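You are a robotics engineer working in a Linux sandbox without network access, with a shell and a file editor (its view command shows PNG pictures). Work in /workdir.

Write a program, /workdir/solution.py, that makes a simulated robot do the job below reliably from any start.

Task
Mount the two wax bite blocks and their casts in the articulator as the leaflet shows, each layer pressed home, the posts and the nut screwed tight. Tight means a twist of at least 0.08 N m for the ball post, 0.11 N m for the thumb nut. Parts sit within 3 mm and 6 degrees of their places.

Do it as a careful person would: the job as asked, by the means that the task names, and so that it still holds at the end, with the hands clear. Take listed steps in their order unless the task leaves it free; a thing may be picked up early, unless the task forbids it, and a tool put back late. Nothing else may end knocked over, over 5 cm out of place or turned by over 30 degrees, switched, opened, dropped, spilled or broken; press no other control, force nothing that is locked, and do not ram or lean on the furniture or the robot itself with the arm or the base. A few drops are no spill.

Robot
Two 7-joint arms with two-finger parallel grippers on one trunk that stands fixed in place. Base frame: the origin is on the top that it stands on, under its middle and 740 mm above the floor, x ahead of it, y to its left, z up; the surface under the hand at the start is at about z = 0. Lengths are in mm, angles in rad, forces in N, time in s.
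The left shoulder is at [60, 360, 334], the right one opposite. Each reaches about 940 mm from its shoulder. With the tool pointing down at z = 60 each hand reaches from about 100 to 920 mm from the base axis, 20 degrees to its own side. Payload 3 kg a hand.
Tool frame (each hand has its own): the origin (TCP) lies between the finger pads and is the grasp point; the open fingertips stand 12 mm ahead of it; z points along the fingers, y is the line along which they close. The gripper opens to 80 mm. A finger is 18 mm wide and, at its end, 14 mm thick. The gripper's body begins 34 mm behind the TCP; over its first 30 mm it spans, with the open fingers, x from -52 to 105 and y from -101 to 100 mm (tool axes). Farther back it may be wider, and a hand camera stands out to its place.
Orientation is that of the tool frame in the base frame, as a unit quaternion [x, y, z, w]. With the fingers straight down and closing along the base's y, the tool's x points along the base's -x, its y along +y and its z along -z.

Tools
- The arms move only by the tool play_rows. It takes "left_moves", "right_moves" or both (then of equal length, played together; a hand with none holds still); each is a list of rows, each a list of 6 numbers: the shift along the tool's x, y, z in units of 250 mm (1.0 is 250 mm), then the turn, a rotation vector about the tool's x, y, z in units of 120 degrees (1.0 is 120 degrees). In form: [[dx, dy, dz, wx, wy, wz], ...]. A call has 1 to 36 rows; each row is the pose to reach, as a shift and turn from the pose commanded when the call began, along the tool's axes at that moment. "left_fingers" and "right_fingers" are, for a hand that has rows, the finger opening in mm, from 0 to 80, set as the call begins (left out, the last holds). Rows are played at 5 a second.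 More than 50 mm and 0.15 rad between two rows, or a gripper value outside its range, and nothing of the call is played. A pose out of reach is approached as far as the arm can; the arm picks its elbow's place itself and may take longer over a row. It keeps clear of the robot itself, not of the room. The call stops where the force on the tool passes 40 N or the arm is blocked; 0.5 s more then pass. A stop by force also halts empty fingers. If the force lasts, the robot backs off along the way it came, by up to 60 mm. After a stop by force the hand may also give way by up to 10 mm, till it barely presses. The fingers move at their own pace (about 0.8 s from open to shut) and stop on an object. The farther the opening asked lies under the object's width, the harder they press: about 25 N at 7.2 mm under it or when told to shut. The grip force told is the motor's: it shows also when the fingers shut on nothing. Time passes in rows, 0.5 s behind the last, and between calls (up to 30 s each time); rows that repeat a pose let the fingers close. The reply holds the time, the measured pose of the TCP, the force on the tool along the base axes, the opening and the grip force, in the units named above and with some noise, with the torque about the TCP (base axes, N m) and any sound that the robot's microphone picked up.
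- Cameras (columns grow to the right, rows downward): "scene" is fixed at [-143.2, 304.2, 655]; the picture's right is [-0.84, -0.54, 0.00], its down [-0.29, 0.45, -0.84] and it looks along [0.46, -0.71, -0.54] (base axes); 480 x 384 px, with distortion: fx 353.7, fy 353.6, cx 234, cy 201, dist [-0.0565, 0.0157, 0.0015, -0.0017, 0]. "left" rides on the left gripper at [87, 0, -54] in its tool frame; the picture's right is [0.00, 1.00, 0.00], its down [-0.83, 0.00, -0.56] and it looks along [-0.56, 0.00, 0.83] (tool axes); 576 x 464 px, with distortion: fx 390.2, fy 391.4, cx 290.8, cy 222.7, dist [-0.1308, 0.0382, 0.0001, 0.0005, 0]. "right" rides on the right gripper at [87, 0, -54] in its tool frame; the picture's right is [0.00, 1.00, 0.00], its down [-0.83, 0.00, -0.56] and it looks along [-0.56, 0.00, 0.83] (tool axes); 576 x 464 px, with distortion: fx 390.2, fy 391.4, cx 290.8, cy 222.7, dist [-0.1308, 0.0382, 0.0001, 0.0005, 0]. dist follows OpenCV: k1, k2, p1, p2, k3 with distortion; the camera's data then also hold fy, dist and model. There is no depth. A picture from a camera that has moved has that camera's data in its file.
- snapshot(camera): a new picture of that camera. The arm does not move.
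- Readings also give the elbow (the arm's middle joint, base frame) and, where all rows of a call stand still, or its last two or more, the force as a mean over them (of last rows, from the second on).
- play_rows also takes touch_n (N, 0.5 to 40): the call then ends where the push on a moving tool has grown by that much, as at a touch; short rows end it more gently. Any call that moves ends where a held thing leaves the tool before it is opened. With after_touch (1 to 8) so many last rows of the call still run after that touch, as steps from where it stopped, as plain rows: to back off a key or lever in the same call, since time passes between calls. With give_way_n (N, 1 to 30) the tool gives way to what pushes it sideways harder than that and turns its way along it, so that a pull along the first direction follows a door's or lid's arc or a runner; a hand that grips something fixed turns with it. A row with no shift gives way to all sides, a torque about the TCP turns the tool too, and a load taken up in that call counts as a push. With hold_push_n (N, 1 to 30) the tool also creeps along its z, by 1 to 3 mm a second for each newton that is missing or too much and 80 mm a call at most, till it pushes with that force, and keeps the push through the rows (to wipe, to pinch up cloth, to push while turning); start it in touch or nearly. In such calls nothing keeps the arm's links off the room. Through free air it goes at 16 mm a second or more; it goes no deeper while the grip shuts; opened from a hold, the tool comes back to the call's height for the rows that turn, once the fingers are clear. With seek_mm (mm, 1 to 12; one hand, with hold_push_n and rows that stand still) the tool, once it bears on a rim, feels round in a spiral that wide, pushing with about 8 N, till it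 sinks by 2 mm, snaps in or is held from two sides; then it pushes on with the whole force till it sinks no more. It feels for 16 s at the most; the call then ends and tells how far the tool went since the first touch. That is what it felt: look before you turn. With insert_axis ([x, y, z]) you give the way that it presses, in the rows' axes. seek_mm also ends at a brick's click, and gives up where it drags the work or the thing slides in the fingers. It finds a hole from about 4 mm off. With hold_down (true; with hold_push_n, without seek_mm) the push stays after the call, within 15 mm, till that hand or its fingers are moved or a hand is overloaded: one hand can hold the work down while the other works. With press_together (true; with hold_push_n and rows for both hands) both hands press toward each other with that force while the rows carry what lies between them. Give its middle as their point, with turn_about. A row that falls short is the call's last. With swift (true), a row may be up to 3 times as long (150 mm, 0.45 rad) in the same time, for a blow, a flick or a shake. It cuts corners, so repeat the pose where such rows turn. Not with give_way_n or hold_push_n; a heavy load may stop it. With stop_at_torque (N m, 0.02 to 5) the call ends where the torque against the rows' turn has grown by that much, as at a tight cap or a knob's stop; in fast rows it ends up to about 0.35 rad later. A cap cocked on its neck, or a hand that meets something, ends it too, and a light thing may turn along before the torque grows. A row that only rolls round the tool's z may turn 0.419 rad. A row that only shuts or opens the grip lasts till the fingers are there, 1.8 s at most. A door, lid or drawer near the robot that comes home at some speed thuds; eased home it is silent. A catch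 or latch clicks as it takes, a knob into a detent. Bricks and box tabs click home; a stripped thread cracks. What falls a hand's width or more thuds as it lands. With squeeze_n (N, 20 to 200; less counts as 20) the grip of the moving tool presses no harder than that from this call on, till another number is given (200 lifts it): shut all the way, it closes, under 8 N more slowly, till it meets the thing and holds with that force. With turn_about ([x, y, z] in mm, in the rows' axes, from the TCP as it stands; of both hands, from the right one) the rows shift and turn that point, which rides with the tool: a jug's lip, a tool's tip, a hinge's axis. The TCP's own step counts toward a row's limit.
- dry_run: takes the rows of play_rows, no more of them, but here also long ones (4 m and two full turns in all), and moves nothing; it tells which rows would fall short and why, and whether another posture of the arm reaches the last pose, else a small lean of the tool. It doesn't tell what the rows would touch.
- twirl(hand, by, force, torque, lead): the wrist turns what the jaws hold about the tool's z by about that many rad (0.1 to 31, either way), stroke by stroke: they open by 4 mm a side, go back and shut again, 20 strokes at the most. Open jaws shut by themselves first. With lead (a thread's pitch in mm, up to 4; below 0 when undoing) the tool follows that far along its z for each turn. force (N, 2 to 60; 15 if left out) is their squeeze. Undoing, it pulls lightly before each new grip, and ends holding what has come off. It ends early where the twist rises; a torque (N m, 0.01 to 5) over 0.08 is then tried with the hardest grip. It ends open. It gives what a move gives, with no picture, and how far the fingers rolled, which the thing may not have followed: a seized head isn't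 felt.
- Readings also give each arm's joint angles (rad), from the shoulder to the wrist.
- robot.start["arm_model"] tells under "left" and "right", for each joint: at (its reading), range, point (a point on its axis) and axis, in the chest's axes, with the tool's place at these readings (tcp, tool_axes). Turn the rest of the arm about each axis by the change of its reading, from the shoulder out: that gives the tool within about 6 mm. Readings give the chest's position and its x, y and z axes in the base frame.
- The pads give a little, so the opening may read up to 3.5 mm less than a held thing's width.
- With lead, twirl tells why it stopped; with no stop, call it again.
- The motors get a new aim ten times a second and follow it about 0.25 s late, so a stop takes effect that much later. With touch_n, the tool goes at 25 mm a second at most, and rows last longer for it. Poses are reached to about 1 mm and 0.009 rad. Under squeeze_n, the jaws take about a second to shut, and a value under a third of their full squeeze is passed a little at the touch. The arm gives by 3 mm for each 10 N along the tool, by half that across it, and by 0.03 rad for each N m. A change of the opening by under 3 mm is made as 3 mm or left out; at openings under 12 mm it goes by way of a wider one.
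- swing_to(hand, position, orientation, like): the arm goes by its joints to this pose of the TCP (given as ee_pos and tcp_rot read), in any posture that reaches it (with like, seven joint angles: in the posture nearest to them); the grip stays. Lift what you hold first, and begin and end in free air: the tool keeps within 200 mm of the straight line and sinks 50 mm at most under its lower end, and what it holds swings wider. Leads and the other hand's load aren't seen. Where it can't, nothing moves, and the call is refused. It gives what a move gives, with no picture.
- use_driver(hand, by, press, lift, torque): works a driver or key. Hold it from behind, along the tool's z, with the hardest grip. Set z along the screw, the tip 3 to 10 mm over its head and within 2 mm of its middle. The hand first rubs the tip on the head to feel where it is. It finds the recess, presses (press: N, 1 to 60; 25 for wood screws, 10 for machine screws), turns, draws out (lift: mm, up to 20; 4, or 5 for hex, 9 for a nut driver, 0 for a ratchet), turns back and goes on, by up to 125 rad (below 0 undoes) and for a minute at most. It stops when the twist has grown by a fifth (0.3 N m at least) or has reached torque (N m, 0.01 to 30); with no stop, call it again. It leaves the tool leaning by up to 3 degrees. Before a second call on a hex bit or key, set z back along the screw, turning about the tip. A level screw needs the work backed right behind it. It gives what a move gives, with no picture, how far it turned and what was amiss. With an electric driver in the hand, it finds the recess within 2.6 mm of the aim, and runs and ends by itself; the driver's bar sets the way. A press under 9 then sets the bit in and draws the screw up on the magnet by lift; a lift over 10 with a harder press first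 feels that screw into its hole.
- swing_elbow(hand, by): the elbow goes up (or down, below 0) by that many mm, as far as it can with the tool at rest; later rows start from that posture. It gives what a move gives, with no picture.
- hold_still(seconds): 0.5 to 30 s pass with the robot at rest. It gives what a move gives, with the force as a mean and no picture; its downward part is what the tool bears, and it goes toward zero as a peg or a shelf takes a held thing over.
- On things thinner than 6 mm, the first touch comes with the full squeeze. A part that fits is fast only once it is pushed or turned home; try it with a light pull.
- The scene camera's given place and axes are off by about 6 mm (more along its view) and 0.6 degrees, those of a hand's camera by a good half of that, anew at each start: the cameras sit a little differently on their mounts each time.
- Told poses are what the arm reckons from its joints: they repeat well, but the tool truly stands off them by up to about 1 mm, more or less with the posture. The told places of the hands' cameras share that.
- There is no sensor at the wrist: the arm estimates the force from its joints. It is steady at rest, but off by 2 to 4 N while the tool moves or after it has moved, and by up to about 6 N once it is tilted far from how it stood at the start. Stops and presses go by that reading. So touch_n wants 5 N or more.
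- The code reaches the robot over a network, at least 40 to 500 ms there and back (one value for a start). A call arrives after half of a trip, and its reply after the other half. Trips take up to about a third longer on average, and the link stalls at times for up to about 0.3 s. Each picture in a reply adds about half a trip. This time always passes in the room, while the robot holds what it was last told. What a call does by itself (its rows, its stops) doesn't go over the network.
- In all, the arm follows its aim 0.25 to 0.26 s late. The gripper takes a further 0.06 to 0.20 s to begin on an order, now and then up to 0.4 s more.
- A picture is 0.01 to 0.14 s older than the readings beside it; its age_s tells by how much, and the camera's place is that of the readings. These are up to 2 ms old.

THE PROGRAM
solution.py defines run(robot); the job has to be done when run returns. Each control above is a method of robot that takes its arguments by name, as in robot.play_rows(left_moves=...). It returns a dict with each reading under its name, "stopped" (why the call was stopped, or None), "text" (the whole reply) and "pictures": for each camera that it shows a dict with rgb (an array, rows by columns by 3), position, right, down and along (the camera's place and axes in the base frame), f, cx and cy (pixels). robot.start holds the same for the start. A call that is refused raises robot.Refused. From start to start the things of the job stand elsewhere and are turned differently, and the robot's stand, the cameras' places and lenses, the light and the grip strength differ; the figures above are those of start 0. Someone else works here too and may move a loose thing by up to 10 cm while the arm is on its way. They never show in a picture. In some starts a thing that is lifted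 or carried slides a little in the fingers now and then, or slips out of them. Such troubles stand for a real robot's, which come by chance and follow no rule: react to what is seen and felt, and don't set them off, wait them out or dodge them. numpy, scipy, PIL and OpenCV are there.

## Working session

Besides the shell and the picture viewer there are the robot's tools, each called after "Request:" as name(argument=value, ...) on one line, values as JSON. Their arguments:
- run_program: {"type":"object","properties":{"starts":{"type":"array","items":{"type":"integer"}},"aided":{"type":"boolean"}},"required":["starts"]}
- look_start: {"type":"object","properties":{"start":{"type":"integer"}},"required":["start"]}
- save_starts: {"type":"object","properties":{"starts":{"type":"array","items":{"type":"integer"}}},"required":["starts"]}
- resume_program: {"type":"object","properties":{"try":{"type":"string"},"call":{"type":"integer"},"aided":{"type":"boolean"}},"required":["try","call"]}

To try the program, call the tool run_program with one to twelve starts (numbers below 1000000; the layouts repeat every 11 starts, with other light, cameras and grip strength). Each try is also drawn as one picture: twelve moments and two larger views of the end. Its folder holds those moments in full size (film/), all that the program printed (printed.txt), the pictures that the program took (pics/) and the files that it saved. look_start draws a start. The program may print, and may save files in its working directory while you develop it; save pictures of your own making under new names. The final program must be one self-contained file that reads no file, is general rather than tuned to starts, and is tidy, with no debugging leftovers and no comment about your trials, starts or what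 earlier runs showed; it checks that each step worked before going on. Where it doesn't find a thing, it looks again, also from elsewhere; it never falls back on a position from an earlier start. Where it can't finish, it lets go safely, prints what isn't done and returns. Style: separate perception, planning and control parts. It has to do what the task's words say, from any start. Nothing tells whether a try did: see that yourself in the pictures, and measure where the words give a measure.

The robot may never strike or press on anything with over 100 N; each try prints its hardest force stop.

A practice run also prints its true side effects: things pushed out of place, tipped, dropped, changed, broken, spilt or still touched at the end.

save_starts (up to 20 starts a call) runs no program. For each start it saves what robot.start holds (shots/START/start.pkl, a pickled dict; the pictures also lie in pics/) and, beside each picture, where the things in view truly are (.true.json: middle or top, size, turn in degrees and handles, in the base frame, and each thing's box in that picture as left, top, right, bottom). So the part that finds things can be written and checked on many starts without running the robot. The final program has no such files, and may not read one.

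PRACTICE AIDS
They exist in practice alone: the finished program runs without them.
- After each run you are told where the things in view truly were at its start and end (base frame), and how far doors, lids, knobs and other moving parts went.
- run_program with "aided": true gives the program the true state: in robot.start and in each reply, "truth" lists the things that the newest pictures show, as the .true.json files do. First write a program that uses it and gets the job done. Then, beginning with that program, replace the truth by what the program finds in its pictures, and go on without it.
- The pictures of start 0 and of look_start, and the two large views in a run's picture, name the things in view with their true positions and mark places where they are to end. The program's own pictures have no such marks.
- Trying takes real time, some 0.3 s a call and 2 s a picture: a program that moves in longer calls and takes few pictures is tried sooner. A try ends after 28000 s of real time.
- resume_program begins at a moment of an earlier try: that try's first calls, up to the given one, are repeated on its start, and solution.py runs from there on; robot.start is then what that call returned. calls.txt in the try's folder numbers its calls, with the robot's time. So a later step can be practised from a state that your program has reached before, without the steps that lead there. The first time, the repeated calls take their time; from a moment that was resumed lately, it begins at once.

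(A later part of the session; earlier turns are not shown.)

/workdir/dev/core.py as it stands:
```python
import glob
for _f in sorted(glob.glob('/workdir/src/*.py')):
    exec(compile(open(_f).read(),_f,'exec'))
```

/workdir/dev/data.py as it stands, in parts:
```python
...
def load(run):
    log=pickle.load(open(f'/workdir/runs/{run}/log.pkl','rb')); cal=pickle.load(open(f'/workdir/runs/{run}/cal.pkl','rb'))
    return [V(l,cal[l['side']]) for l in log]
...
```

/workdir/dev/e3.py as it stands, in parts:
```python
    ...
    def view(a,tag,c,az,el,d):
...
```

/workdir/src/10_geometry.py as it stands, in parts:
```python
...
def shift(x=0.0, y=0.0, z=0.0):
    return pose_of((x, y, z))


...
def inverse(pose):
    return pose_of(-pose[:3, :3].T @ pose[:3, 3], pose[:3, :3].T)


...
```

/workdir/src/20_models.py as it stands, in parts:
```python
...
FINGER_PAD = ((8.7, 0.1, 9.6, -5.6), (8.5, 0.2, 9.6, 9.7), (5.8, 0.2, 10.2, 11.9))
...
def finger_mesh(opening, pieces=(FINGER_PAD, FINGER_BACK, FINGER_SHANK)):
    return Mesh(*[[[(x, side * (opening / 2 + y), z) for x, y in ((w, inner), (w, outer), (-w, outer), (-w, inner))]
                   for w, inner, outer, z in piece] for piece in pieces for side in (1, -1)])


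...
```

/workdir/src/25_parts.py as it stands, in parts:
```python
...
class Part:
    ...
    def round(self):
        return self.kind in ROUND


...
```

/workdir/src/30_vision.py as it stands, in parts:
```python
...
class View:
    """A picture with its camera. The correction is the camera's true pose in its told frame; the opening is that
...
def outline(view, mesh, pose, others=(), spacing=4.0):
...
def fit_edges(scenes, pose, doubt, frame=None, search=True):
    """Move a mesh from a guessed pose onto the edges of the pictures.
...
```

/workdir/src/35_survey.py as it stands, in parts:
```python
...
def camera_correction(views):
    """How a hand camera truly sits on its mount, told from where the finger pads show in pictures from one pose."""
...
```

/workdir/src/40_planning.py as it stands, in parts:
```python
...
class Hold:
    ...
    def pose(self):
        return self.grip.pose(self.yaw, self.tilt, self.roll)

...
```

```bash
cd /workdir; cat src/40_planning.py | sed -n '130,480p'
```

```text
        self.friends = joined(balls[part] for part in balls if part in friends)
        self.strangers = joined([fixtures, *(balls[part] for part in balls if part not in friends)])
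        self.room = joined([self.friends, self.strangers])
        self.columns = joined([chain.column(), partner.column()])
        self.body = joined([self.columns, partner.bulk(partner_joints)])
        self.tall = joined([self.room[self.room[:, 2] + self.room[:, 3] > 50], partner.bulk(partner_joints)])

    def body_gap(self, tool):
        return min(box_gap(PALM_BOXES, tool, self.body), box_gap(CAMERA_BOXES, tool, self.body) + 9)

    def hand_gap(self, tool, opening):
        known = min(lowest(HAND_BOXES, tool), box_gap(HAND_BOXES, tool, self.friends), self.body_gap(tool))
        fingers = finger_boxes(opening)
        return min(max(known, 2 * known - TIGHT), box_gap(HAND_BOXES, tool, self.strangers),
                   2 * box_gap(fingers, tool, self.strangers), 2 * box_gap(fingers, tool, self.columns) - 9)

    def arm_gap(self, joints):
        upper, lower = self.chain.links(joints)
        return min(ball_gap(np.vstack([upper, lower]), self.tall), ball_gap(lower[-4:], self.columns), lower[:, 2].min() - 50)

    def carry_gap(self, tool, opening, load):
        """The room round hand and load; load is None or (mesh, its pose in the tool)."""
        shapes = [(gripper_boxes(opening), tool)]
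        if load:
            shapes.append((np.array([(load[0].points.min(0), load[0].points.max(0))]), tool @ load[1]))
        return min(min(lowest(*shape), box_gap(*shape, self.room), box_gap(*shape, self.body)) for shape in shapes)

    def way_gap(self, joints, opening, load):
        return min(self.arm_gap(joints) + 4, self.carry_gap(self.chain.forward(joints)[0][0], opening, load))

    def stances(self, tools, opening, rise):
        """Cost (infinite if impossible) of working at each tool pose, and the posture so much above it."""
        tools, gaps = np.reshape(tools, (-1, 4, 4)), []
        for tool in tools:
            gap = self.hand_gap(tool, opening)
            for z in np.linspace(rise, 0, 2 + int(rise / 40), endpoint=False) if gap > TIGHT else ():
                gap = min(gap, self.hand_gap(shift(z=z) @ tool, opening))
            gaps.append(gap)
        gaps, costs, joints = np.array(gaps), np.full(len(tools), np.inf), np.zeros((len(tools), 7))
        clear = gaps > TIGHT
        if clear.any():
            joints[clear], costs[clear] = self.chain.postures(*(shift(z=z) @ tools[clear] for z in (rise, rise / 2, 0)))
            reached = np.flatnonzero(np.isfinite(costs))
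            for index, low in zip(reached, self.chain.solve(tools[reached], joints[reached])[0] if len(reached) else ()):
                gaps[index] = min(gaps[index], self.arm_gap(joints[index]), self.arm_gap(low))
        return costs + crowding(gaps), joints

    def way_up(self, joints, height, aside, opening, load):
        """A posture with room round the tool, at this height or above and about so far aside, that is reached in a
        straight line; or None."""
        tool = self.chain.forward(joints)[0][0]
        least = min(self.way_gap(joints, opening, load) - 2, 10)
        top = shift(*aside) @ (at_height(tool, height) if tool[2, 3] < height - 10 else tool)
        offsets = [(0, 0), *(polar(reach, yaw) for reach in (25, 60, 120) for yaw in range(0, 360, 45))]
        offsets.sort(key=lambda offset: np.hypot(*offset) / 12 - self.carry_gap(shift(*offset) @ top, opening, load))
        for offset in offsets:
            end = shift(*offset) @ top
            tools = [between(tool, end, share) for share in np.linspace(0, 1, int(distance(tool, end) / 15) + 2)[1:]]
            found, strain = self.chain.solve(tools, np.tile(joints, (len(tools), 1)))
            if np.isfinite(strain).all() and all(self.way_gap(posture, opening, load) > least for posture in found):
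                return found[-1]
        return None

    def route(self, start, goal, opening, load=None):
        """Two postures: rise from the start to the first, swing to the second and sink to the goal. None if there is no way."""
        best, room = None, 12.0
        for aside, height in itertools.product(((0, 0), (60, 0), (0, 60), (0, -60)), (0, 110, 150, 200, 260, 330, 420)):
            ends = [self.way_up(joints, height, aside, opening, load) for joints in (start, goal)]
            if ends[0] is not None and ends[1] is not None:
                steps = np.linspace(*ends, int(np.abs(ends[1] - ends[0]).max() / 0.04) + 3)
                gap = min(self.way_gap(joints, opening, load) for joints in steps)
                if gap > room:
                    best, room = ends, gap
            if room > ROOMY - 3 or (best and height > 400):
                break
        return best


@dataclass(frozen=True)
class Hold:
    """One way for one hand to hold a part."""
    side: str
    grip: Grip
    yaw: float
    tilt: float
    roll: float = 0.0

    @property
    def pose(self):
        return self.grip.pose(self.yaw, self.tilt, self.roll)

    @property
    def cost(self):
        return self.grip.cost + abs(self.tilt) / 50 + abs(self.roll) / 5


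@dataclass
class Move:
    """Take a part in one hold and bring it to the goal in the other; they differ in yaw only for round parts."""
    part: Part
    cost: float = np.inf
    take: Hold = None
    put: Hold = None
    goal: np.ndarray = None


def cheapest(part, moves):
    return min(moves, key=lambda move: move.cost, default=Move(part))


class Planner:
    """Chooses holds, resting places and a place for the base. Things are given as {part: pose}."""

    EASY = 4.0

    def __init__(self, chains, bench):
        self.chains, self.bench, self.banned = chains, bench, set()
        self.parks = {side: chain.postures(shift(280, chain.shoulder[1], 700) @ DOWN)[0][0] for side, chain in chains.items()}

    def space(self, side, things, friends=()):
        """The space of one arm while the other is parked."""
        other = next(name for name in self.chains if name != side)
        return Space(self.chains[side], self.chains[other], self.parks[other], self.bench.fixtures, things, friends)

    def ban(self, part, hold):
        """Neither this hold nor one much like it is chosen again."""
        self.banned |= {(part, replace(hold, yaw=(hold.yaw + step) % 360)) for step in range(-15, 16, 5)}

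    @contextlib.contextmanager
    def trying(self, part, hold):
        """Ban the hold if the arm turns out to be blocked in it."""
        try:
            yield
        except Blocked:
            self.ban(part, hold)
            raise

    def holds(self, part, grips, rolls=(0,)):
        holds = (Hold(side, grip, yaw % 360, tilt, roll) for side in self.chains for grip in grips for yaw in grip.turns
                 for tilt in grip.tilts for roll in rolls)
        return [hold for hold in holds if (part, hold) not in self.banned]

    def rate(self, holds, pose, things, friends, rise):
        """Costs of those holds that are possible on a part at this pose. From straight behind, the mounted top arm hides
        the articulator from the camera."""
        costs, spaces = {}, {side: self.space(side, things, friends) for side in {hold.side for hold in holds}}
        blind = 3.0 * ({BASE, TOP_ARM} <= set(friends))
        for (side, grip), group in itertools.groupby(holds, lambda hold: (hold.side, hold.grip)):
            group = list(group)
            found = spaces[side].stances([pose @ hold.pose for hold in group], grip.opening, rise)[0]
            costs.update({hold: cost + blind * (abs(hold.yaw - 270) < 25)
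                          for hold, cost in zip(group, found) if np.isfinite(cost)})
        return costs

    def takes(self, part, things, holds=None):
        """Costs of the holds, of these or of all, with which the part can be taken."""
        holds = self.holds(part, part.grips, part.rolls) if holds is None else holds
        if lies(things[part]):
            holds = [hold for hold in holds if abs((things[part] @ hold.pose)[2, 1]) < 0.08]
        friends = [part, *(before(part) if on_articulator(part, things) else ())]
        costs = self.rate(holds, things[part], things, friends, lift_height(part, things))
        return {hold: cost + hold.cost for hold, cost in costs.items()}

    def puts(self, part, things):
        """Costs of the holds with which the part can be brought to its seat."""
        holds = self.holds(part, [grip for grip in part.grips if not grip.rough])
        return self.rate(holds, seat_of(part, things), without(things, part), before(part), approach_height(part))

    def turning(self, part, things):
        """The easiest upright hold on a screw that stands on its stud, and the stroke for which there is room."""
        holds = [hold for hold in self.holds(part, part.grips) if not hold.tilt]
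        costs = self.rate(holds, seat_of(part, things), without(things, part), before(part), HOVER)
        strokes = {(hold, stroke): 60 / stroke + max(costs.get(replace(hold, yaw=(hold.yaw - step) % 360), np.inf)
                                                     for step in range(0, stroke + 1, 10))
                   for hold in costs for stroke in (30, 60, 80)}
        if not np.isfinite(list(strokes.values())).any():
            raise Setback(f"there is no room to turn the {part.name}")
        return min(strokes, key=strokes.get)

    def mounted_hold(self, part, things, grips):
        """The easiest hold with one of these grips on a part that sits on the articulator."""
        friends = [BASE, *(other for other in LEAFLET if on_articulator(other, things))]
        costs = self.rate(self.holds(part, grips), things[part], things, friends, HOVER)
        if not costs:
            raise Setback(f"there is no room to get at the {part.name}")
        return min(costs, key=lambda hold: costs[hold] + hold.cost)

    @staticmethod
    def pair(part, takes, puts, goal):
        """The cheapest move that these takes and puts allow."""
        def key(hold):
            return replace(hold, yaw=0) if part.round else hold
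        best = {key(hold): hold for hold in sorted(puts, key=puts.get, reverse=True)}
        return cheapest(part, (Move(part, cost + puts[best[key(hold)]], hold, best[key(hold)], goal)
                               for hold, cost in takes.items() if key(hold) in best))

    def relay(self, part, things, later, fits=lambda spot: True):
        """A move to a fitting spot from where the part is easy to mount when the things stand as they will later."""
        takes, puts, best = self.takes(part, things), self.puts(part, later), Move(part)
        fallen = lies(things[part])
        if not takes or not puts or (part is PIN and not fallen):
            return best
        onwards = {hold: cost + hold.cost for hold, cost in puts.items()}
        firsts, seconds = varied(takes, 5 if part.round else 10), varied(onwards, 5 if part.round else 40)
        least = min(takes.values()) + min(onwards.values())
        if fallen:
            seconds = self.holds(part, [grip for grip in part.grips if grip.tilts == FOR_LYING])
        elif part.round:
            firsts, seconds = ([replace(hold, yaw=(hold.yaw + step) % 360) for hold in holds for step in range(0, 360, 60)]
                               for holds in (firsts, seconds))
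        for tried, spot in enumerate(filter(fits, self.bench.free_spots(part, things, later))):
            move = self.pair(part, takes, self.rate(firsts, spot, {**things, part: spot}, [part], HOVER), spot)
            if move.cost < best.cost:
                onward = self.pair(part, self.takes(part, {**later, part: spot}, seconds), puts, spot)
                best = cheapest(part, [best, replace(move, cost=move.cost + onward.cost)])
            if best.cost < least + 0.5 + tried / 8:
                break
        return best

    def drag(self, part, things):
        """A move that slides a part under the fingertips to where there is more room to take it."""
        touches = self.takes(part, things, self.holds(part, fingertips(part)))
        balls = joined([self.bench.fixtures, *(placed_balls(other.mesh, pose) for other, pose in without(things, part).items())])
        balls, moves = balls[np.linalg.norm(balls[:, :3] - things[part][:3, 3], axis=1) < 220], []
        for yaw, reach in itertools.product(range(0, 360, 30), (25, 50, 80)) if touches else ():
            goal = shift(*polar(reach, yaw)) @ things[part]
            swept = joined(placed_balls(part.mesh, between(things[part], goal, share))[::3] for share in (0.25, 0.5, 0.75, 1))
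            if ball_gap(swept, balls) > 6:
                moved = {**things, part: goal}
                move = self.pair(part, touches, self.takes(part, moved, varied(touches, 6)), goal)
                if move.take:
                    moves.append(replace(move, cost=move.cost + min(self.takes(part, moved).values(), default=40 - reach / 10)))
        return cheapest(part, moves)

    def resting_place(self, part, origin, hold, things):
        """Where and how to put a part back: where it was taken, but a post on the mat, as its hole is a close fit."""
        if lies(origin):
            return origin, hold
        spots = self.bench.free_spots(part, things)[:4] if part.kind == "post" else ()
        holds, others = [replace(hold, yaw=yaw) for yaw in range(0, 360, 30)], without(things, part)
        move = cheapest(part, (self.pair(part, {hold: 0}, self.rate(holds, spot, others, (), HOVER), spot) for spot in spots))
        return (move.goal, move.put) if move.put else (level(origin), hold)

    def unblock(self, part, things, worth):
        """A move that takes a loose neighbour out of the hand's way to the part, if all that costs less than worth."""
        loose = [other for other in LEAFLET[LEAFLET.index(part) + 1:] if other is not PIN]

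        def clear(hold, other, pose):
            return box_gap(gripper_boxes(hold.grip.opening), things[part] @ hold.pose, placed_balls(other.mesh, pose)) > 12

        takes = self.takes(part, {thing: pose for thing, pose in things.items() if thing not in loose})
        ways = []
        for hold, cost in takes.items():
            blockers = [other for other in loose if not clear(hold, other, things[other])]
            if blockers:
                ways.append((cost + sum(5 if other.kind == "post" else 2 for other in blockers), hold, blockers))
        for cost, hold, blockers in sorted(ways, key=lambda way: way[0])[:5]:
            for other in blockers if cost < worth else ():
                move = self.relay(other, things, assembled(other, things), functools.partial(clear, hold, other))
                if move.cost < worth + self.EASY:
                    return move
        return Move(part)

    def set_free(self, part, things):
        """A move that takes away a later part which mounting this one would shut in."""
        after = {**things, part: seat_of(part, things)}
        for other in LEAFLET[LEAFLET.index(part) + 1:]:
            if other.round or distance(things[other], things[BASE]) > 200:
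                continue
            then = min(self.takes(other, after).values(), default=np.inf)
            if then > self.EASY - 1 and min(self.takes(other, things).values(), default=np.inf) < then - 1:
                move = self.relay(other, things, assembled(other, things))
                if move.take:
                    return move
        return Move(part)

    def towards_mounting(self, part, things):
        """The next move: of the part to its seat, or of any part to a spot where that makes things easier."""
        early = self.set_free(part, things)
        if early.take:
            return early
        takes = self.takes(part, things)
        move = self.pair(part, takes, self.puts(part, things), seat_of(part, things))
        if move.cost > self.EASY:
            clearing = self.unblock(part, things, min(takes.values(), default=np.inf) - 0.5)
            if clearing.take:
                return clearing
            detour = self.relay(part, things, things)
            move = detour if detour.cost + 1.0 < move.cost else move
        return move if move.take else self.drag(part, things)

    def screwing_strain(self, bases):
        """For each pose of the base, how hard it is to hold its screws from straight above."""
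        tools = np.array([[[base @ part.seat @ part.grips[0].pose(yaw, 0) for yaw in ALONG]
                           for part in LEAFLET if part.torque] for base in bases])
        strains = [chain.postures(above(tools, HOVER), tools)[1].reshape(tools.shape[:3]) for chain in self.chains.values()]
        return np.min(strains, (0, 3)).sum(1)

    def towards_room(self, things):
        """If the base stands too near an arm for screwing: a drag of it, or a move of what lies in the way of that."""
        base = things[BASE]
        if self.screwing_strain([base])[0] < 2:
            return Move(BASE)
        goals = [base @ shift(x, y) @ turn("z", yaw)
                 for x, y, yaw in itertools.product(range(-30, 31, 10), range(40, 141, 20), (-10, 0, 10))]
        others = {part: placed_balls(part.mesh, pose) for part, pose in without(things, BASE).items()}
        fixtures, ways = self.bench.fixtures[np.linalg.norm(self.bench.fixtures[:, :3] - base[:3, 3], axis=1) < 330], []
        for goal, strain in zip(goals, self.screwing_strain(goals)):
            swept = joined(placed_balls(BASE.mesh, between(base, goal, share))[::3] for share in (0.25, 0.5, 0.75, 1))
            if np.isfinite(strain) and ball_gap(swept, fixtures) > 50:
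                gaps = {part: ball_gap(swept, balls) for part, balls in others.items()}
                tight = sum(2.0 if gap < 10 else float(crowding(gap)) for gap in gaps.values())
                ways.append((strain + tight + distance(base, goal) / 200, goal, [part for part in gaps if gaps[part] < 10]))
        for _, goal, blockers in sorted(ways, key=lambda way: way[0])[:8]:
            moved = {**things, BASE: goal}
            move = (self.relay(blockers[0], things, assembled(blockers[0], moved)) if blockers else
                    self.pair(BASE, self.takes(BASE, things), self.takes(BASE, moved), goal))
            if move.take:
                return move
        return Move(BASE)


def varied(costs, count):
    """The cheapest holds, one of each hand, grip, direction and kind of tilt."""
    best = {(hold.side, hold.grip, hold.yaw // 45, round(hold.tilt / 22)): hold
            for hold in sorted(costs, key=costs.get, reverse=True)}
    return sorted(best.values(), key=costs.get)[:count]


def hops(tool, play):
    """The tool pose, and others in a honeycomb round it; first those along the camera's view, which is measured worst."""
    across = np.degrees(np.arctan2(tool[1, 1], tool[0, 1]))
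    rings = ((1, (90, 270, 30, 210, 150, 330)), (1.73, range(0, 360, 60)), (2, (90, 270))) if play else ()
    return [tool, *(shift(*polar(reach * play, across + yaw)) @ tool for reach, yaws in rings for yaw in yaws)]


def approach_height(part):
    """From how high above its seat a part has to come straight down."""
    return part.lead_in + 30


def lift_height(part, things):
    return approach_height(part) if on_articulator(part, things) else HOVER
```

```bash
cd /workdir; cat src/25_parts.py; cat src/30_vision.py
```

```text
# ----------------------------------------------------------------------------------------------
# The leaflet: what goes where, and where each part may be held
# ----------------------------------------------------------------------------------------------

@dataclass(frozen=True)
class Grip:
    """Where the pads meet a part: their middle (x, y), the height of their tips, and the turns about the
    part's z at which they may close (0 closes along y). A rough grip serves to carry but not to mount. A tilted hand
    may hold the pads so far aside, towards itself."""
    point: tuple
    turns: tuple
    width: float
    opening: float
    cost: float = 0.0
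    rough: bool = False
    aside: float = 0.0
    tilts: tuple = (0, -7, -14, -20, -26, 10, 18, 26, 33, 40, 47)

    def pose(self, yaw, tilt, roll=0.0):
        """The tool in the part's frame; a positive tilt raises the camera's side of the hand."""
        reach = 9 * (np.cos(np.radians(tilt)) + abs(np.sin(np.radians(tilt))))
        middle = shift(*self.point) @ turn("z", yaw) @ shift(self.aside * np.sign(tilt), 0, reach)
        return middle @ turn("x", roll) @ turn("y", tilt) @ DOWN @ shift(z=-PAD_CENTRE)


def both_sides(point, yaw, *rest):
    """A grip and its mirror image."""
    return tuple(Grip((side * point[0], *point[1:]), (side * yaw, side * yaw + 180), *rest) for side in (1, -1))


@dataclass(frozen=True, eq=False)
class Part:
    """The seat is the part's pose in the base's frame. From lead_in above it on, the part may meet what guides it,
    for which it has to be within its play; from caught above it on, it is safe to let go. It is lowered with the
    given force, or let go within its drop of the seat, where it settles without a side load on the wax under it.
    Then it snaps home, is screwed down its thread up to a torque, or just rests. The push is where the fingertips
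    can press on it, with one of its presses after the other."""
    name: str
    kind: str
    seat: np.ndarray
    grips: tuple
    push: Grip = None
    presses: tuple = (28, 34)
    snaps: bool = True
    thread: float = 0.0
    torque: float = 0.0
    lead_in: float = 6.0
    play: float = 0.0
    caught: float = 4.0
    force: float = 20.0
    drop: float = 0.0
    squeeze: float = 200.0
    rolls: tuple = (0,)

    @property
    def mesh(self):
        return MESHES[self.kind]

    @property
    def round(self):
        return self.kind in ROUND


WAX_FORCE, WAX_PRESSES, NUT_PRESSES = 10.0, (12,), (18, 20, 22, 20, 26)
STEEP, FOR_LYING, CROSSWISE = (-20, -26, 18, 26, 33, 40, 47), (-44, -50, -57, 64, 71), (-75, -90, -105, 75, 90, 105)
ROUND = ("post", "incisal table", "thumb nut", "incisal pin")
ACROSS, ALONG, ALL_ROUND = (90, 270), (0, 180), tuple(range(0, 360, 10))
PLATE_GRIPS = (Grip((0, 0, 4), ACROSS, 69.7, 80, 0.2), Grip((0, 0, 4), ALONG, 57.6, 70),
               *both_sides((0, 0, 4), 35, 68.5, 80, 1.0), *both_sides((0, 0, 4), 60, 72, 80, 1.0),
               Grip((0, 0, 4), ACROSS, 69.7, 80, 0.9, aside=7, tilts=STEEP),
               Grip((0, 0, 4), ALONG, 57.6, 70, 0.7, aside=7, tilts=STEEP))
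BASE = Part("articulator base", "base", np.eye(4), (Grip((0, -46, 3.5), ACROSS, 71, 80),))
RACK = Part("post holder", "rack", np.eye(4), ())
LEAFLET = (
    Part("white-topped plate", "white plate", shift(z=13), PLATE_GRIPS,
         Grip((0, 0, 20), ACROSS, 0, 14)),
    Part("horseshoe cast", "horseshoe cast", shift(z=33), (Grip((0, 6, 5), ACROSS, 70, 80),),
         Grip((0, 0, 27), ACROSS, 0, 28)),
    Part("horseshoe bite block", "horseshoe block", shift(0, -7.8, 54.0), both_sides((20.8, 12, 10), 75, 10, 24),
         Grip((0, 5, 20.5), ACROSS, 0, 26), WAX_PRESSES, force=WAX_FORCE),
    Part("palate bite block", "palate block", shift(0, -7.8, 74.0),
         (Grip((0, 10, 4), ACROSS, 62, 74), Grip((0, 1, 4), ALONG, 51, 66, 0.5),
          Grip((0, 17, 7), ACROSS, 63, 76, 0.7, True), *both_sides((5.9, 8.5, 4), 124, 65, 78, 1.0, True)),
         Grip((0, 5, 20.3), ACROSS, 0, 26), WAX_PRESSES, force=WAX_FORCE, squeeze=20),
    Part("keyed cast", "keyed cast", shift(z=87.3),
         (Grip((0, 7, 8), ACROSS, 66, 78), Grip((0, -1, 8), ALONG, 58.5, 72), *both_sides((1.5, 4.5, 8), 125, 68, 80, 1.0)),
         Grip((0, 0, 21.3), ACROSS, 0, 14), WAX_PRESSES, force=4, drop=3.0),
    Part("blue-topped plate", "blue plate", shift(z=108.5), PLATE_GRIPS,
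         Grip((0, 0, 20.2), ACROSS, 0, 42), (28,), caught=5.1, force=4, drop=4.6),
    *(Part(f"{name} ball post", "post", shift(*stud, 13),
           (Grip((0, 0, 79), ALL_ROUND, 18, 36), Grip((0, 0, 72), ALL_ROUND, 18, 36, 1.0, aside=3.8, tilts=FOR_LYING),
            *(Grip((0, 0, z), ALONG, 18, 32, rough=True, aside=2.2, tilts=CROSSWISE) for z in range(8, 80, 12))),
           snaps=False, thread=3, torque=0.125, lead_in=10, play=1.8, caught=7.5, force=5)
      for name, stud in zip(("first", "second"), STUDS)),
    Part("incisal table", "incisal table", shift(*PEG, 13),
         (Grip((0, 0, 3), ALL_ROUND, 31.5, 44), Grip((0, 0, 3), ALL_ROUND, 31.5, 44, 0.3, aside=4, tilts=STEEP)),
         Grip((0, 0, 13), ALL_ROUND, 0, 0), force=28),
    Part("top arm", "top arm", shift(z=119.5), (Grip((0, 24, 10.5), ACROSS, 32, 48),),
         snaps=False, lead_in=17.5, play=2.0, force=6, rolls=(0, -7, 7)),
    Part("thumb nut", "thumb nut", shift(z=136.5), (Grip((0, 0, 5.5), ALL_ROUND, 26, 40),),
         Grip((0, -13, 14.8), ALL_ROUND, 0, 0), NUT_PRESSES,
         snaps=False, thread=5.5, torque=0.165, lead_in=10, play=1.8, caught=8.1, force=5),
    Part("incisal pin", "incisal pin", shift(*PEG, 26),
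         (Grip((0, 0, 114), ALL_ROUND, 14, 34), Grip((0, 0, 109), ALL_ROUND, 14, 34, 1.0, aside=5.5, tilts=FOR_LYING),
          Grip((0, 0, 111), ALONG, 14, 28, rough=True, aside=4, tilts=CROSSWISE)),
         snaps=False, lead_in=111, play=3.5, caught=86, force=4.5),
)
TOP_PLATE, TOP_ARM, NUT, PIN = LEAFLET[5], *LEAFLET[-3:]
FIRM, ON_WAX, UPPER = (BASE, *LEAFLET[:2], *LEAFLET[6:9]), LEAFLET[2:6], LEAFLET[3:6]
ASTRIDE_TOP_ARM = Grip((0, 0, 11), ACROSS, 69.7, 80)
RACK_HOLES = {"post": (-55, 0, 55), "incisal pin": (-55, 55)}
LYING = {"post": shift(z=9.2) @ turn("y", 90) @ shift(z=-58), "incisal pin": shift(z=4.9) @ turn("y", 87.8) @ shift(z=-63.5)}
KEY_MARKS = {"white plate": Mesh(*keys(20)), "blue plate": Mesh(*keys(20.2, [(0, 18)]))}


def fingertips(part):
    """Rough grips with the shut fingertips on top of a flat part, by which it can be dragged."""
    if part is TOP_ARM:
        middle, offsets = (0, 24, 17), ((0, 0), (0, -40), (0, -80), (0, 40), (45, 40), (-45, 40))
    elif part.push and part.round:
        middle, offsets = (0, 0, part.push.point[2]), ((0, 0),)
    elif part.push:
        middle, offsets = part.push.point, ((0, 0), (10, 0), (-10, 0), (0, 10), (0, -10))
    else:
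        return []
    return [Grip(tuple(np.add(middle, (x, y, 0))), tuple(range(0, 360, 15)), 0, 0, np.sqrt(np.hypot(x, y)) / 5, True,
                 tilts=(0, -14, -26, -31, 18, 33, 47, 53)) for x, y in offsets]


def without(things, part):
    return {other: pose for other, pose in things.items() if other is not part}


def seat_of(part, things):
    return things[BASE] @ part.seat


def lies(pose):
    return lean_of(pose) > 45


def on_articulator(part, things):
    return distance(things[part], seat_of(part, things)) < 14


def rack_holes(part, things):
    """The poses in which a post or the pin can stand in the rack."""
    return [things[RACK] @ shift(0, y, 6) for y in RACK_HOLES.get(part.kind, ())]


def rack_hole_at(part, pose, things):
    return next((hole for hole in rack_holes(part, things) if distance(hole, pose) < 15 and not lies(pose)), None)


def off_seat(part, things):
    return inverse(seat_of(part, things)) @ things[part]


def seated(part, things, rise=0.0):
    """Whether the part is in its place, or no more than so much above it. Of the pin only the head shows, which tells
    less exactly where it is than the hole that guides it."""
    off, margin = off_seat(part, things), 4.0 if part is PIN else 2.5
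    return (np.hypot(*off[:2, 3]) < margin and -margin - 0.5 < off[2, 3] < margin + rise and lean_of(off) < 4
            and (part.round or abs(yaw_of(off)) < 4))


def askew(things):
    """Whether the upper layers have slid or turned on the wax."""
    off = off_seat(TOP_PLATE, things)
    return np.hypot(*off[:2, 3]) > 1.6 or abs(yaw_of(off)) > 2.2


def before(part):
    """The base and what stands on it when it is the part's turn."""
    return [BASE, *LEAFLET[:LEAFLET.index(part)]] if part in LEAFLET else [BASE]


def assembled(part, things):
    """The things as they will stand when it is the part's turn."""
    return {**things, **{other: seat_of(other, things) for other in before(part)}}


class Setback(Exception):
    """A step did not go as planned."""


class Blocked(Setback):
    """An arm cannot get to a pose."""


class NotFound(Setback):
    """The pictures do not show a thing."""


# ----------------------------------------------------------------------------------------------
# Perception, part 1: pictures, and the fit of a mesh to the edges in them
# ----------------------------------------------------------------------------------------------

CAMERA_MOUNT = pose_of((87.0, 0.0, -54.0), Rotation.from_matrix(
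    [[0, -0.8266, -0.5628], [1, 0, 0], [0, -0.5628, 0.8266]]).as_matrix())


class View:
    """A picture with its camera. The correction is the camera's true pose in its told frame; the opening is that
    of the fingers which show in it."""

    def __init__(self, picture, correction, opening):
        axes = np.array([picture["right"], picture["down"], picture["along"]], float).T
        told = pose_of(picture["position"], Rotation.from_matrix(axes).as_matrix())
        self.camera = told @ correction
        self.tool = told @ inverse(CAMERA_MOUNT)
        self.opening = opening
        self.rgb = np.asarray(picture["rgb"])[..., :3].astype(np.float32)
        self.focal = np.array([picture["f"], picture.get("fy", picture["f"])], float)
        self.centre = np.array([picture["cx"], picture["cy"]], float)
        self.lens = np.array(picture.get("dist", np.zeros(5)), float)
        self.size = np.array(self.rgb.shape[1::-1])
        self.tones = cv2.GaussianBlur(np.sqrt(self.rgb + 8) * 20, (0, 0), 0.6)

    def project(self, points):
        local = apply(inverse(self.camera), points)
        x, y = np.moveaxis(np.clip(local[..., :2] / np.maximum(local[..., 2:], 1.0), -1.5, 1.5), -1, 0)
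        k1, k2, p1, p2, k3 = self.lens
        r2 = x * x + y * y
        radial = 1 + r2 * (k1 + r2 * (k2 + r2 * k3))
        bent = np.stack([x * radial + 2 * p1 * x * y + p2 * (r2 + 2 * x * x),
                         y * radial + 2 * p2 * x * y + p1 * (r2 + 2 * y * y)], -1)
        return bent * self.focal + self.centre

    def inside(self, pixels, margin=3):
        return ((pixels >= margin) & (pixels <= self.size - 1 - margin)).all(-1)

    def hidden(self, points, bodies):
        """Which points have one of the (mesh, pose) bodies between them and the camera."""
        origin = self.camera[:3, 3]
        rays = (points - origin).astype(np.float32)
        limit = 1 + 0.6 / np.linalg.norm(rays, axis=1, keepdims=True)
        hidden = np.zeros(len(points), bool)
        for mesh, pose in bodies:
            corners = (apply(pose, mesh.points) - origin)[mesh.faces]
            corners = corners[np.linalg.det(corners) < -1e-3]
            a, b, c = (rays @ row.T for row in np.linalg.inv(corners).astype(np.float32).transpose(2, 0, 1))
            hidden |= ((np.minimum(np.minimum(a, b), c) > 0) & (a + b + c > limit)).any(1)
        return hidden


def sample(image, pixels):
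    pixels = pixels.astype(np.float32)
    return cv2.remap(image, pixels[..., 0], pixels[..., 1], cv2.INTER_LINEAR, borderMode=cv2.BORDER_REPLICATE)


@dataclass
class Outline:
    """Points on the edges of a mesh that a view should show."""
    edges: np.ndarray
    shares: np.ndarray
    points: np.ndarray
    pixels: np.ndarray
    normals: np.ndarray


def outline(view, mesh, pose, others=(), spacing=4.0):
    eye = apply(inverse(pose), view.camera[:3, 3])
    facing = (((eye - mesh.points[mesh.faces[:, 0]]) * mesh.normals).sum(1) > 0)[mesh.edge_faces]
    edges = mesh.edges[(facing[:, 0] != facing[:, 1]) | (mesh.creases & facing.all(1))]
    ends = view.project(apply(pose, mesh.points))[edges]
    lengths = np.linalg.norm(ends[:, 1] - ends[:, 0], axis=1)
    reached = np.cumsum(lengths)
    spacing = min(spacing, reached[-1] / 24)
    marks = np.arange(spacing / 2, reached[-1], spacing)
    index = np.searchsorted(reached, marks)
    edges, shares = edges[index], (1 - (reached[index] - marks) / lengths[index])[:, None]
    first, second = mesh.points[edges].transpose(1, 0, 2)
    points = first + shares * (second - first)
    pixels = view.project(apply(pose, points))
    along = unit(view.project(apply(pose, points + unit(second - first) * 0.2)) - pixels)
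    keep = view.inside(pixels, 4)
    keep[keep] = ~view.hidden(apply(pose, points[keep]), [(mesh, pose), *others])
    return Outline(edges[keep], shares[keep], points[keep], pixels[keep], along[keep, ::-1] * (1, -1))


def edge_profiles(view, pixels, normals, reach):
    """Strength of the edge across each normal, at whole pixel offsets from -reach to reach."""
    across = pixels[:, None] + normals[:, None] * np.arange(-reach - 1, reach + 2)[:, None]
    along = (normals[:, ::-1] * (1, -1))[:, None]
    tones = sum(sample(view.tones, across + along * step) for step in (-1.5, 0, 1.5)) / 3
    slope = (tones[:, 2:] - tones[:, :-2]) / 2
    grey = slope.mean(-1, keepdims=True)
    strength = np.sqrt(grey[..., 0] ** 2 + 3 * ((slope - grey) ** 2).mean(-1))
    return strength * view.inside(across[:, 1:-1], 1)


def edge_peaks(profiles):
    """Offsets, to a fraction of a pixel, and weights (0 to 1) of the edges in the profiles."""
    left, middle, right = profiles[:, :-2], profiles[:, 1:-1], profiles[:, 2:]
    peak = (middle > left) & (middle >= right)
    fraction = np.where(peak, (left - right) / np.minimum(2 * (left - 2 * middle + right), -1e-6), 0)
    offsets = np.arange(middle.shape[1]) - middle.shape[1] // 2 + fraction
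    nearby = maximum_filter1d(middle, 7, axis=1)
    return offsets, peak * middle ** 2 / (middle ** 2 + 9) * middle / np.maximum(nearby, 1e-6)


def nudge(step):
    """Pose of a small step: three shifts, then three turns in degrees."""
    return pose_of(step[:3], spin(np.radians(step[3:])))


@dataclass
class Fit:
    pose: np.ndarray
    support: float = 0.0
    count: int = 0


def fit_edges(scenes, pose, doubt, frame=None, search=True):
    """Move a mesh from a guessed pose onto the edges of the pictures.

    A scene is (view, mesh, bodies that may hide it). Doubt is the standard deviation of the guess for
    three shifts and three turns in the given frame, by default the mesh's own.
    """
    frame = pose if frame is None else frame
    local, doubt = inverse(frame) @ pose, np.maximum(np.asarray(doubt, float), 1e-4)

    def measure(step, reach, spacing):
        moved, slopes, profiles = frame @ nudge(step) @ local, [], []
        for view, mesh, others in scenes:
            line = outline(view, mesh, moved, others, spacing)
            if len(line.points):
                poses = [frame @ nudge(step + 0.01 * way) @ local for way in np.eye(6)]
                moves = np.stack([view.project(apply(p, line.points)) - line.pixels for p in poses], 1) / 0.01
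                slopes.append((moves * line.normals[:, None]).sum(-1) * doubt)
                span = reach or int(np.clip(2.5 * np.linalg.norm(slopes[-1], axis=1).max(), 8, 60))
                profiles.append(edge_profiles(view, line.pixels, line.normals, span))
        if sum(map(len, slopes)) < 12:
            return None, None
        width = max(profile.shape[1] for profile in profiles)
        return np.vstack(slopes), np.vstack([np.pad(p, ((0, 0), ((width - p.shape[1]) // 2,) * 2)) for p in profiles])

    step = np.zeros(6)
    for stage, widths in enumerate(((3.0, 2.0, 1.5), (1.5, 1.0, 1.0), (1.0, 0.8, 0.8))):
        if stage == 0 and search:
            slopes, profiles = measure(step, None, 6.0)
            if slopes is None:
                return Fit(pose)
            step = doubt * search_edges(slopes, edge_peaks(profiles)[1])
        slopes, profiles = measure(step, 9, 3.0)
        if slopes is None:
            return Fit(pose)
        change, support = settle_edges(slopes, *edge_peaks(profiles), step / doubt, widths)
        step = step + doubt * change
    return Fit(rigid(frame @ nudge(step) @ local), support, len(slopes))


def search_edges(slopes, weights):
    """The step, in units of doubt, that brings most outline points onto edges; found by a narrowing random search."""
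    random, middle, rows = np.random.default_rng(0), weights.shape[1] // 2, np.arange(len(weights))
    best, sway = np.zeros((1, 6)), np.median(np.linalg.norm(slopes, axis=1))
    for scale, tries in ((1.2, 4000), (0.35, 60), (0.12, 60), (0.05, 60)):
        blur = float(np.clip(0.3 * scale * sway, 1.0, 4.0))
        merit = np.minimum(gaussian_filter1d(weights ** 2, blur, axis=1, mode="constant") * blur * 2.5, 1.0)
        steps = np.vstack([best, (best[:, None] + scale * random.standard_normal((len(best), tries, 6))).reshape(-1, 6)])
        columns = np.clip(np.rint(steps @ slopes.T).astype(int) + middle, 0, 2 * middle)
        score = merit[rows, columns].mean(1) - 0.004 * (steps ** 2).sum(1)
        best = steps[np.argsort(-score)[:30]]
    return best[0]


def settle_edges(slopes, offsets, weights, start, widths):
    """Least squares with soft matches between outline points and edges, in units of doubt."""
    change = np.zeros(6)
    for width in np.repeat(widths, 3):
        match = weights * np.exp(-0.5 * ((offsets - (slopes @ change)[:, None]) / width) ** 2)
        found = match.sum(1)
        target = (match * offsets).sum(1) / np.maximum(found, 1e-9)
        trust = found / (found + 0.25) / max(1.0, len(slopes) / 60) / (0.6 * width) ** 2
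        normal = slopes.T @ (slopes * trust[:, None]) + np.eye(6)
        change = np.linalg.solve(normal, slopes.T @ (trust * target) - start)
    near = np.abs(offsets - (slopes @ change)[:, None]) < 1.5
    return change, float((weights * near).max(1).mean())
```

```bash
cd /workdir; cat > /tmp/cal2.py <<'E'
import sys,pickle,glob; sys.path.insert(0,'/workdir/dev')
from core import *
from PIL import Image
np.set_printoptions(precision=1,suppress=True,linewidth=200)
L=pickle.load(open('/tmp/cal_124.pkl','rb'))
views=[View(e['pic'],np.eye(4),e['w']) for e in L[:3]]
print([(e['side'],e['w']) for e in L[:8]])
tool, camera = views[0].tool, views[0].camera
scenes = [(view, finger_mesh(view.opening, (FINGER_PAD,)), []) for view in views]
res=[]
for off in itertools.product((-8,-4,0,4,8),(-9,-3,3,9),(-10,0,10)):
    f=fit_edges(scenes,camera@shift(*off)@inverse(camera)@tool,(2,2,4,.05,.05,.05),frame=camera)
    res.append((f.support,(inverse(CAMERA_MOUNT) @ inverse(f.pose) @ camera)[:3,3],off,f.pose))
res.sort(key=lambda r:-r[0])
seen=[]
for s,c,o,p in res:
    if all(np.linalg.norm(c-x)>0.8 for x in seen): print(round(s,3),c,o); seen.append(c)
    if len(seen)>8: break
f=camera_correction(views); print(f.support,f.pose[:3,3])
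ims=[]
for (v,m,_) in scenes:
    im=cv2.resize(v.rgb.astype(np.uint8),None,fx=3,fy=3,interpolation=cv2.INTER_CUBIC)
    for p in outline(v,m,res[0][3],spacing=3).pixels: cv2.circle(im,tuple(int(x) for x in (p+.5)*3),1,(255,0,0),-1)
    ims.append(im[900:1392,200:1530])
Image.fromarray(np.vstack(ims)).save('/tmp/a.png')
E
python3 /tmp/cal2.py; sed -n 1,130p src/40_planning.py | grep -n "FINGER\|def " ; grep -n "FINGER" -A3 src/20_models.py | head -50
```

```text
[('left', 20.2), ('left', 50.2), ('left', 80.0), ('right', 19.8), ('right', 49.6), ('right', 79.7), ('left', 80.0), ('left', 80.0)]
0.678 [-4.2  3.2 -8.2] (8, -3, 0)
0.348 [ -4.2   6.8 -13.6] (0, -9, 10)
0.257 [ -4.2 -11.1 -17.5] (4, 9, 10)
0.253 [-4.2 -2.6  0.3] (0, 3, 0)
0.224 [-5.   7.3  8.8] (4, -9, -10)
0.212 [-2.6  8.8 -3.7] (-4, -9, 0)
0.209 [ 0.6 11.1  8.2] (0, -9, -10)
0.195 [  5.3   6.8 -13.6] (-4, -3, 10)
0.185 [ 3.1 11.2  8.5] (-4, -9, -10)
0.6749258041381836 [-4.5  3.5 -8.2]
15:    def __init__(self, start, side):
25:    def forward(self, joints):
38:    def solve(self, tools, joints):
55:    def strain(self, joints):
62:    def postures(self, *stages):
86:    def column(self):
90:    def links(self, joints):
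97:    def bulk(self, joints):
103:def box_gap(boxes, pose, balls):
112:def ball_gap(first, second):
116:def lowest(boxes, pose):
120:def crowding(gap):
127:    def __init__(self, chain, partner, partner_joints, fixtures, things, friends=()):
85:FINGER_PAD = ((8.7, 0.1, 9.6, -5.6), (8.5, 0.2, 9.6, 9.7), (5.8, 0.2, 10.2, 11.9))
86:FINGER_BACK = ((8.8, 9.6, 14.4, -5.8), (8.7, 9.5, 14.3, 8.5), (7.3, 9.8, 14.5, 10.8))
87:FINGER_SHANK = ((10, 23, 33, -34), (9.2, 8.2, 15.5, -5.9))
88-
89-
90:def finger_mesh(opening, pieces=(FINGER_PAD, FINGER_BACK, FINGER_SHANK)):
91-    return Mesh(*[[[(x, side * (opening / 2 + y), z) for x, y in ((w, inner), (w, outer), (-w, outer), (-w, inner))]
92-                   for w, inner, outer, z in piece] for piece in pieces for side in (1, -1)])
93-
```

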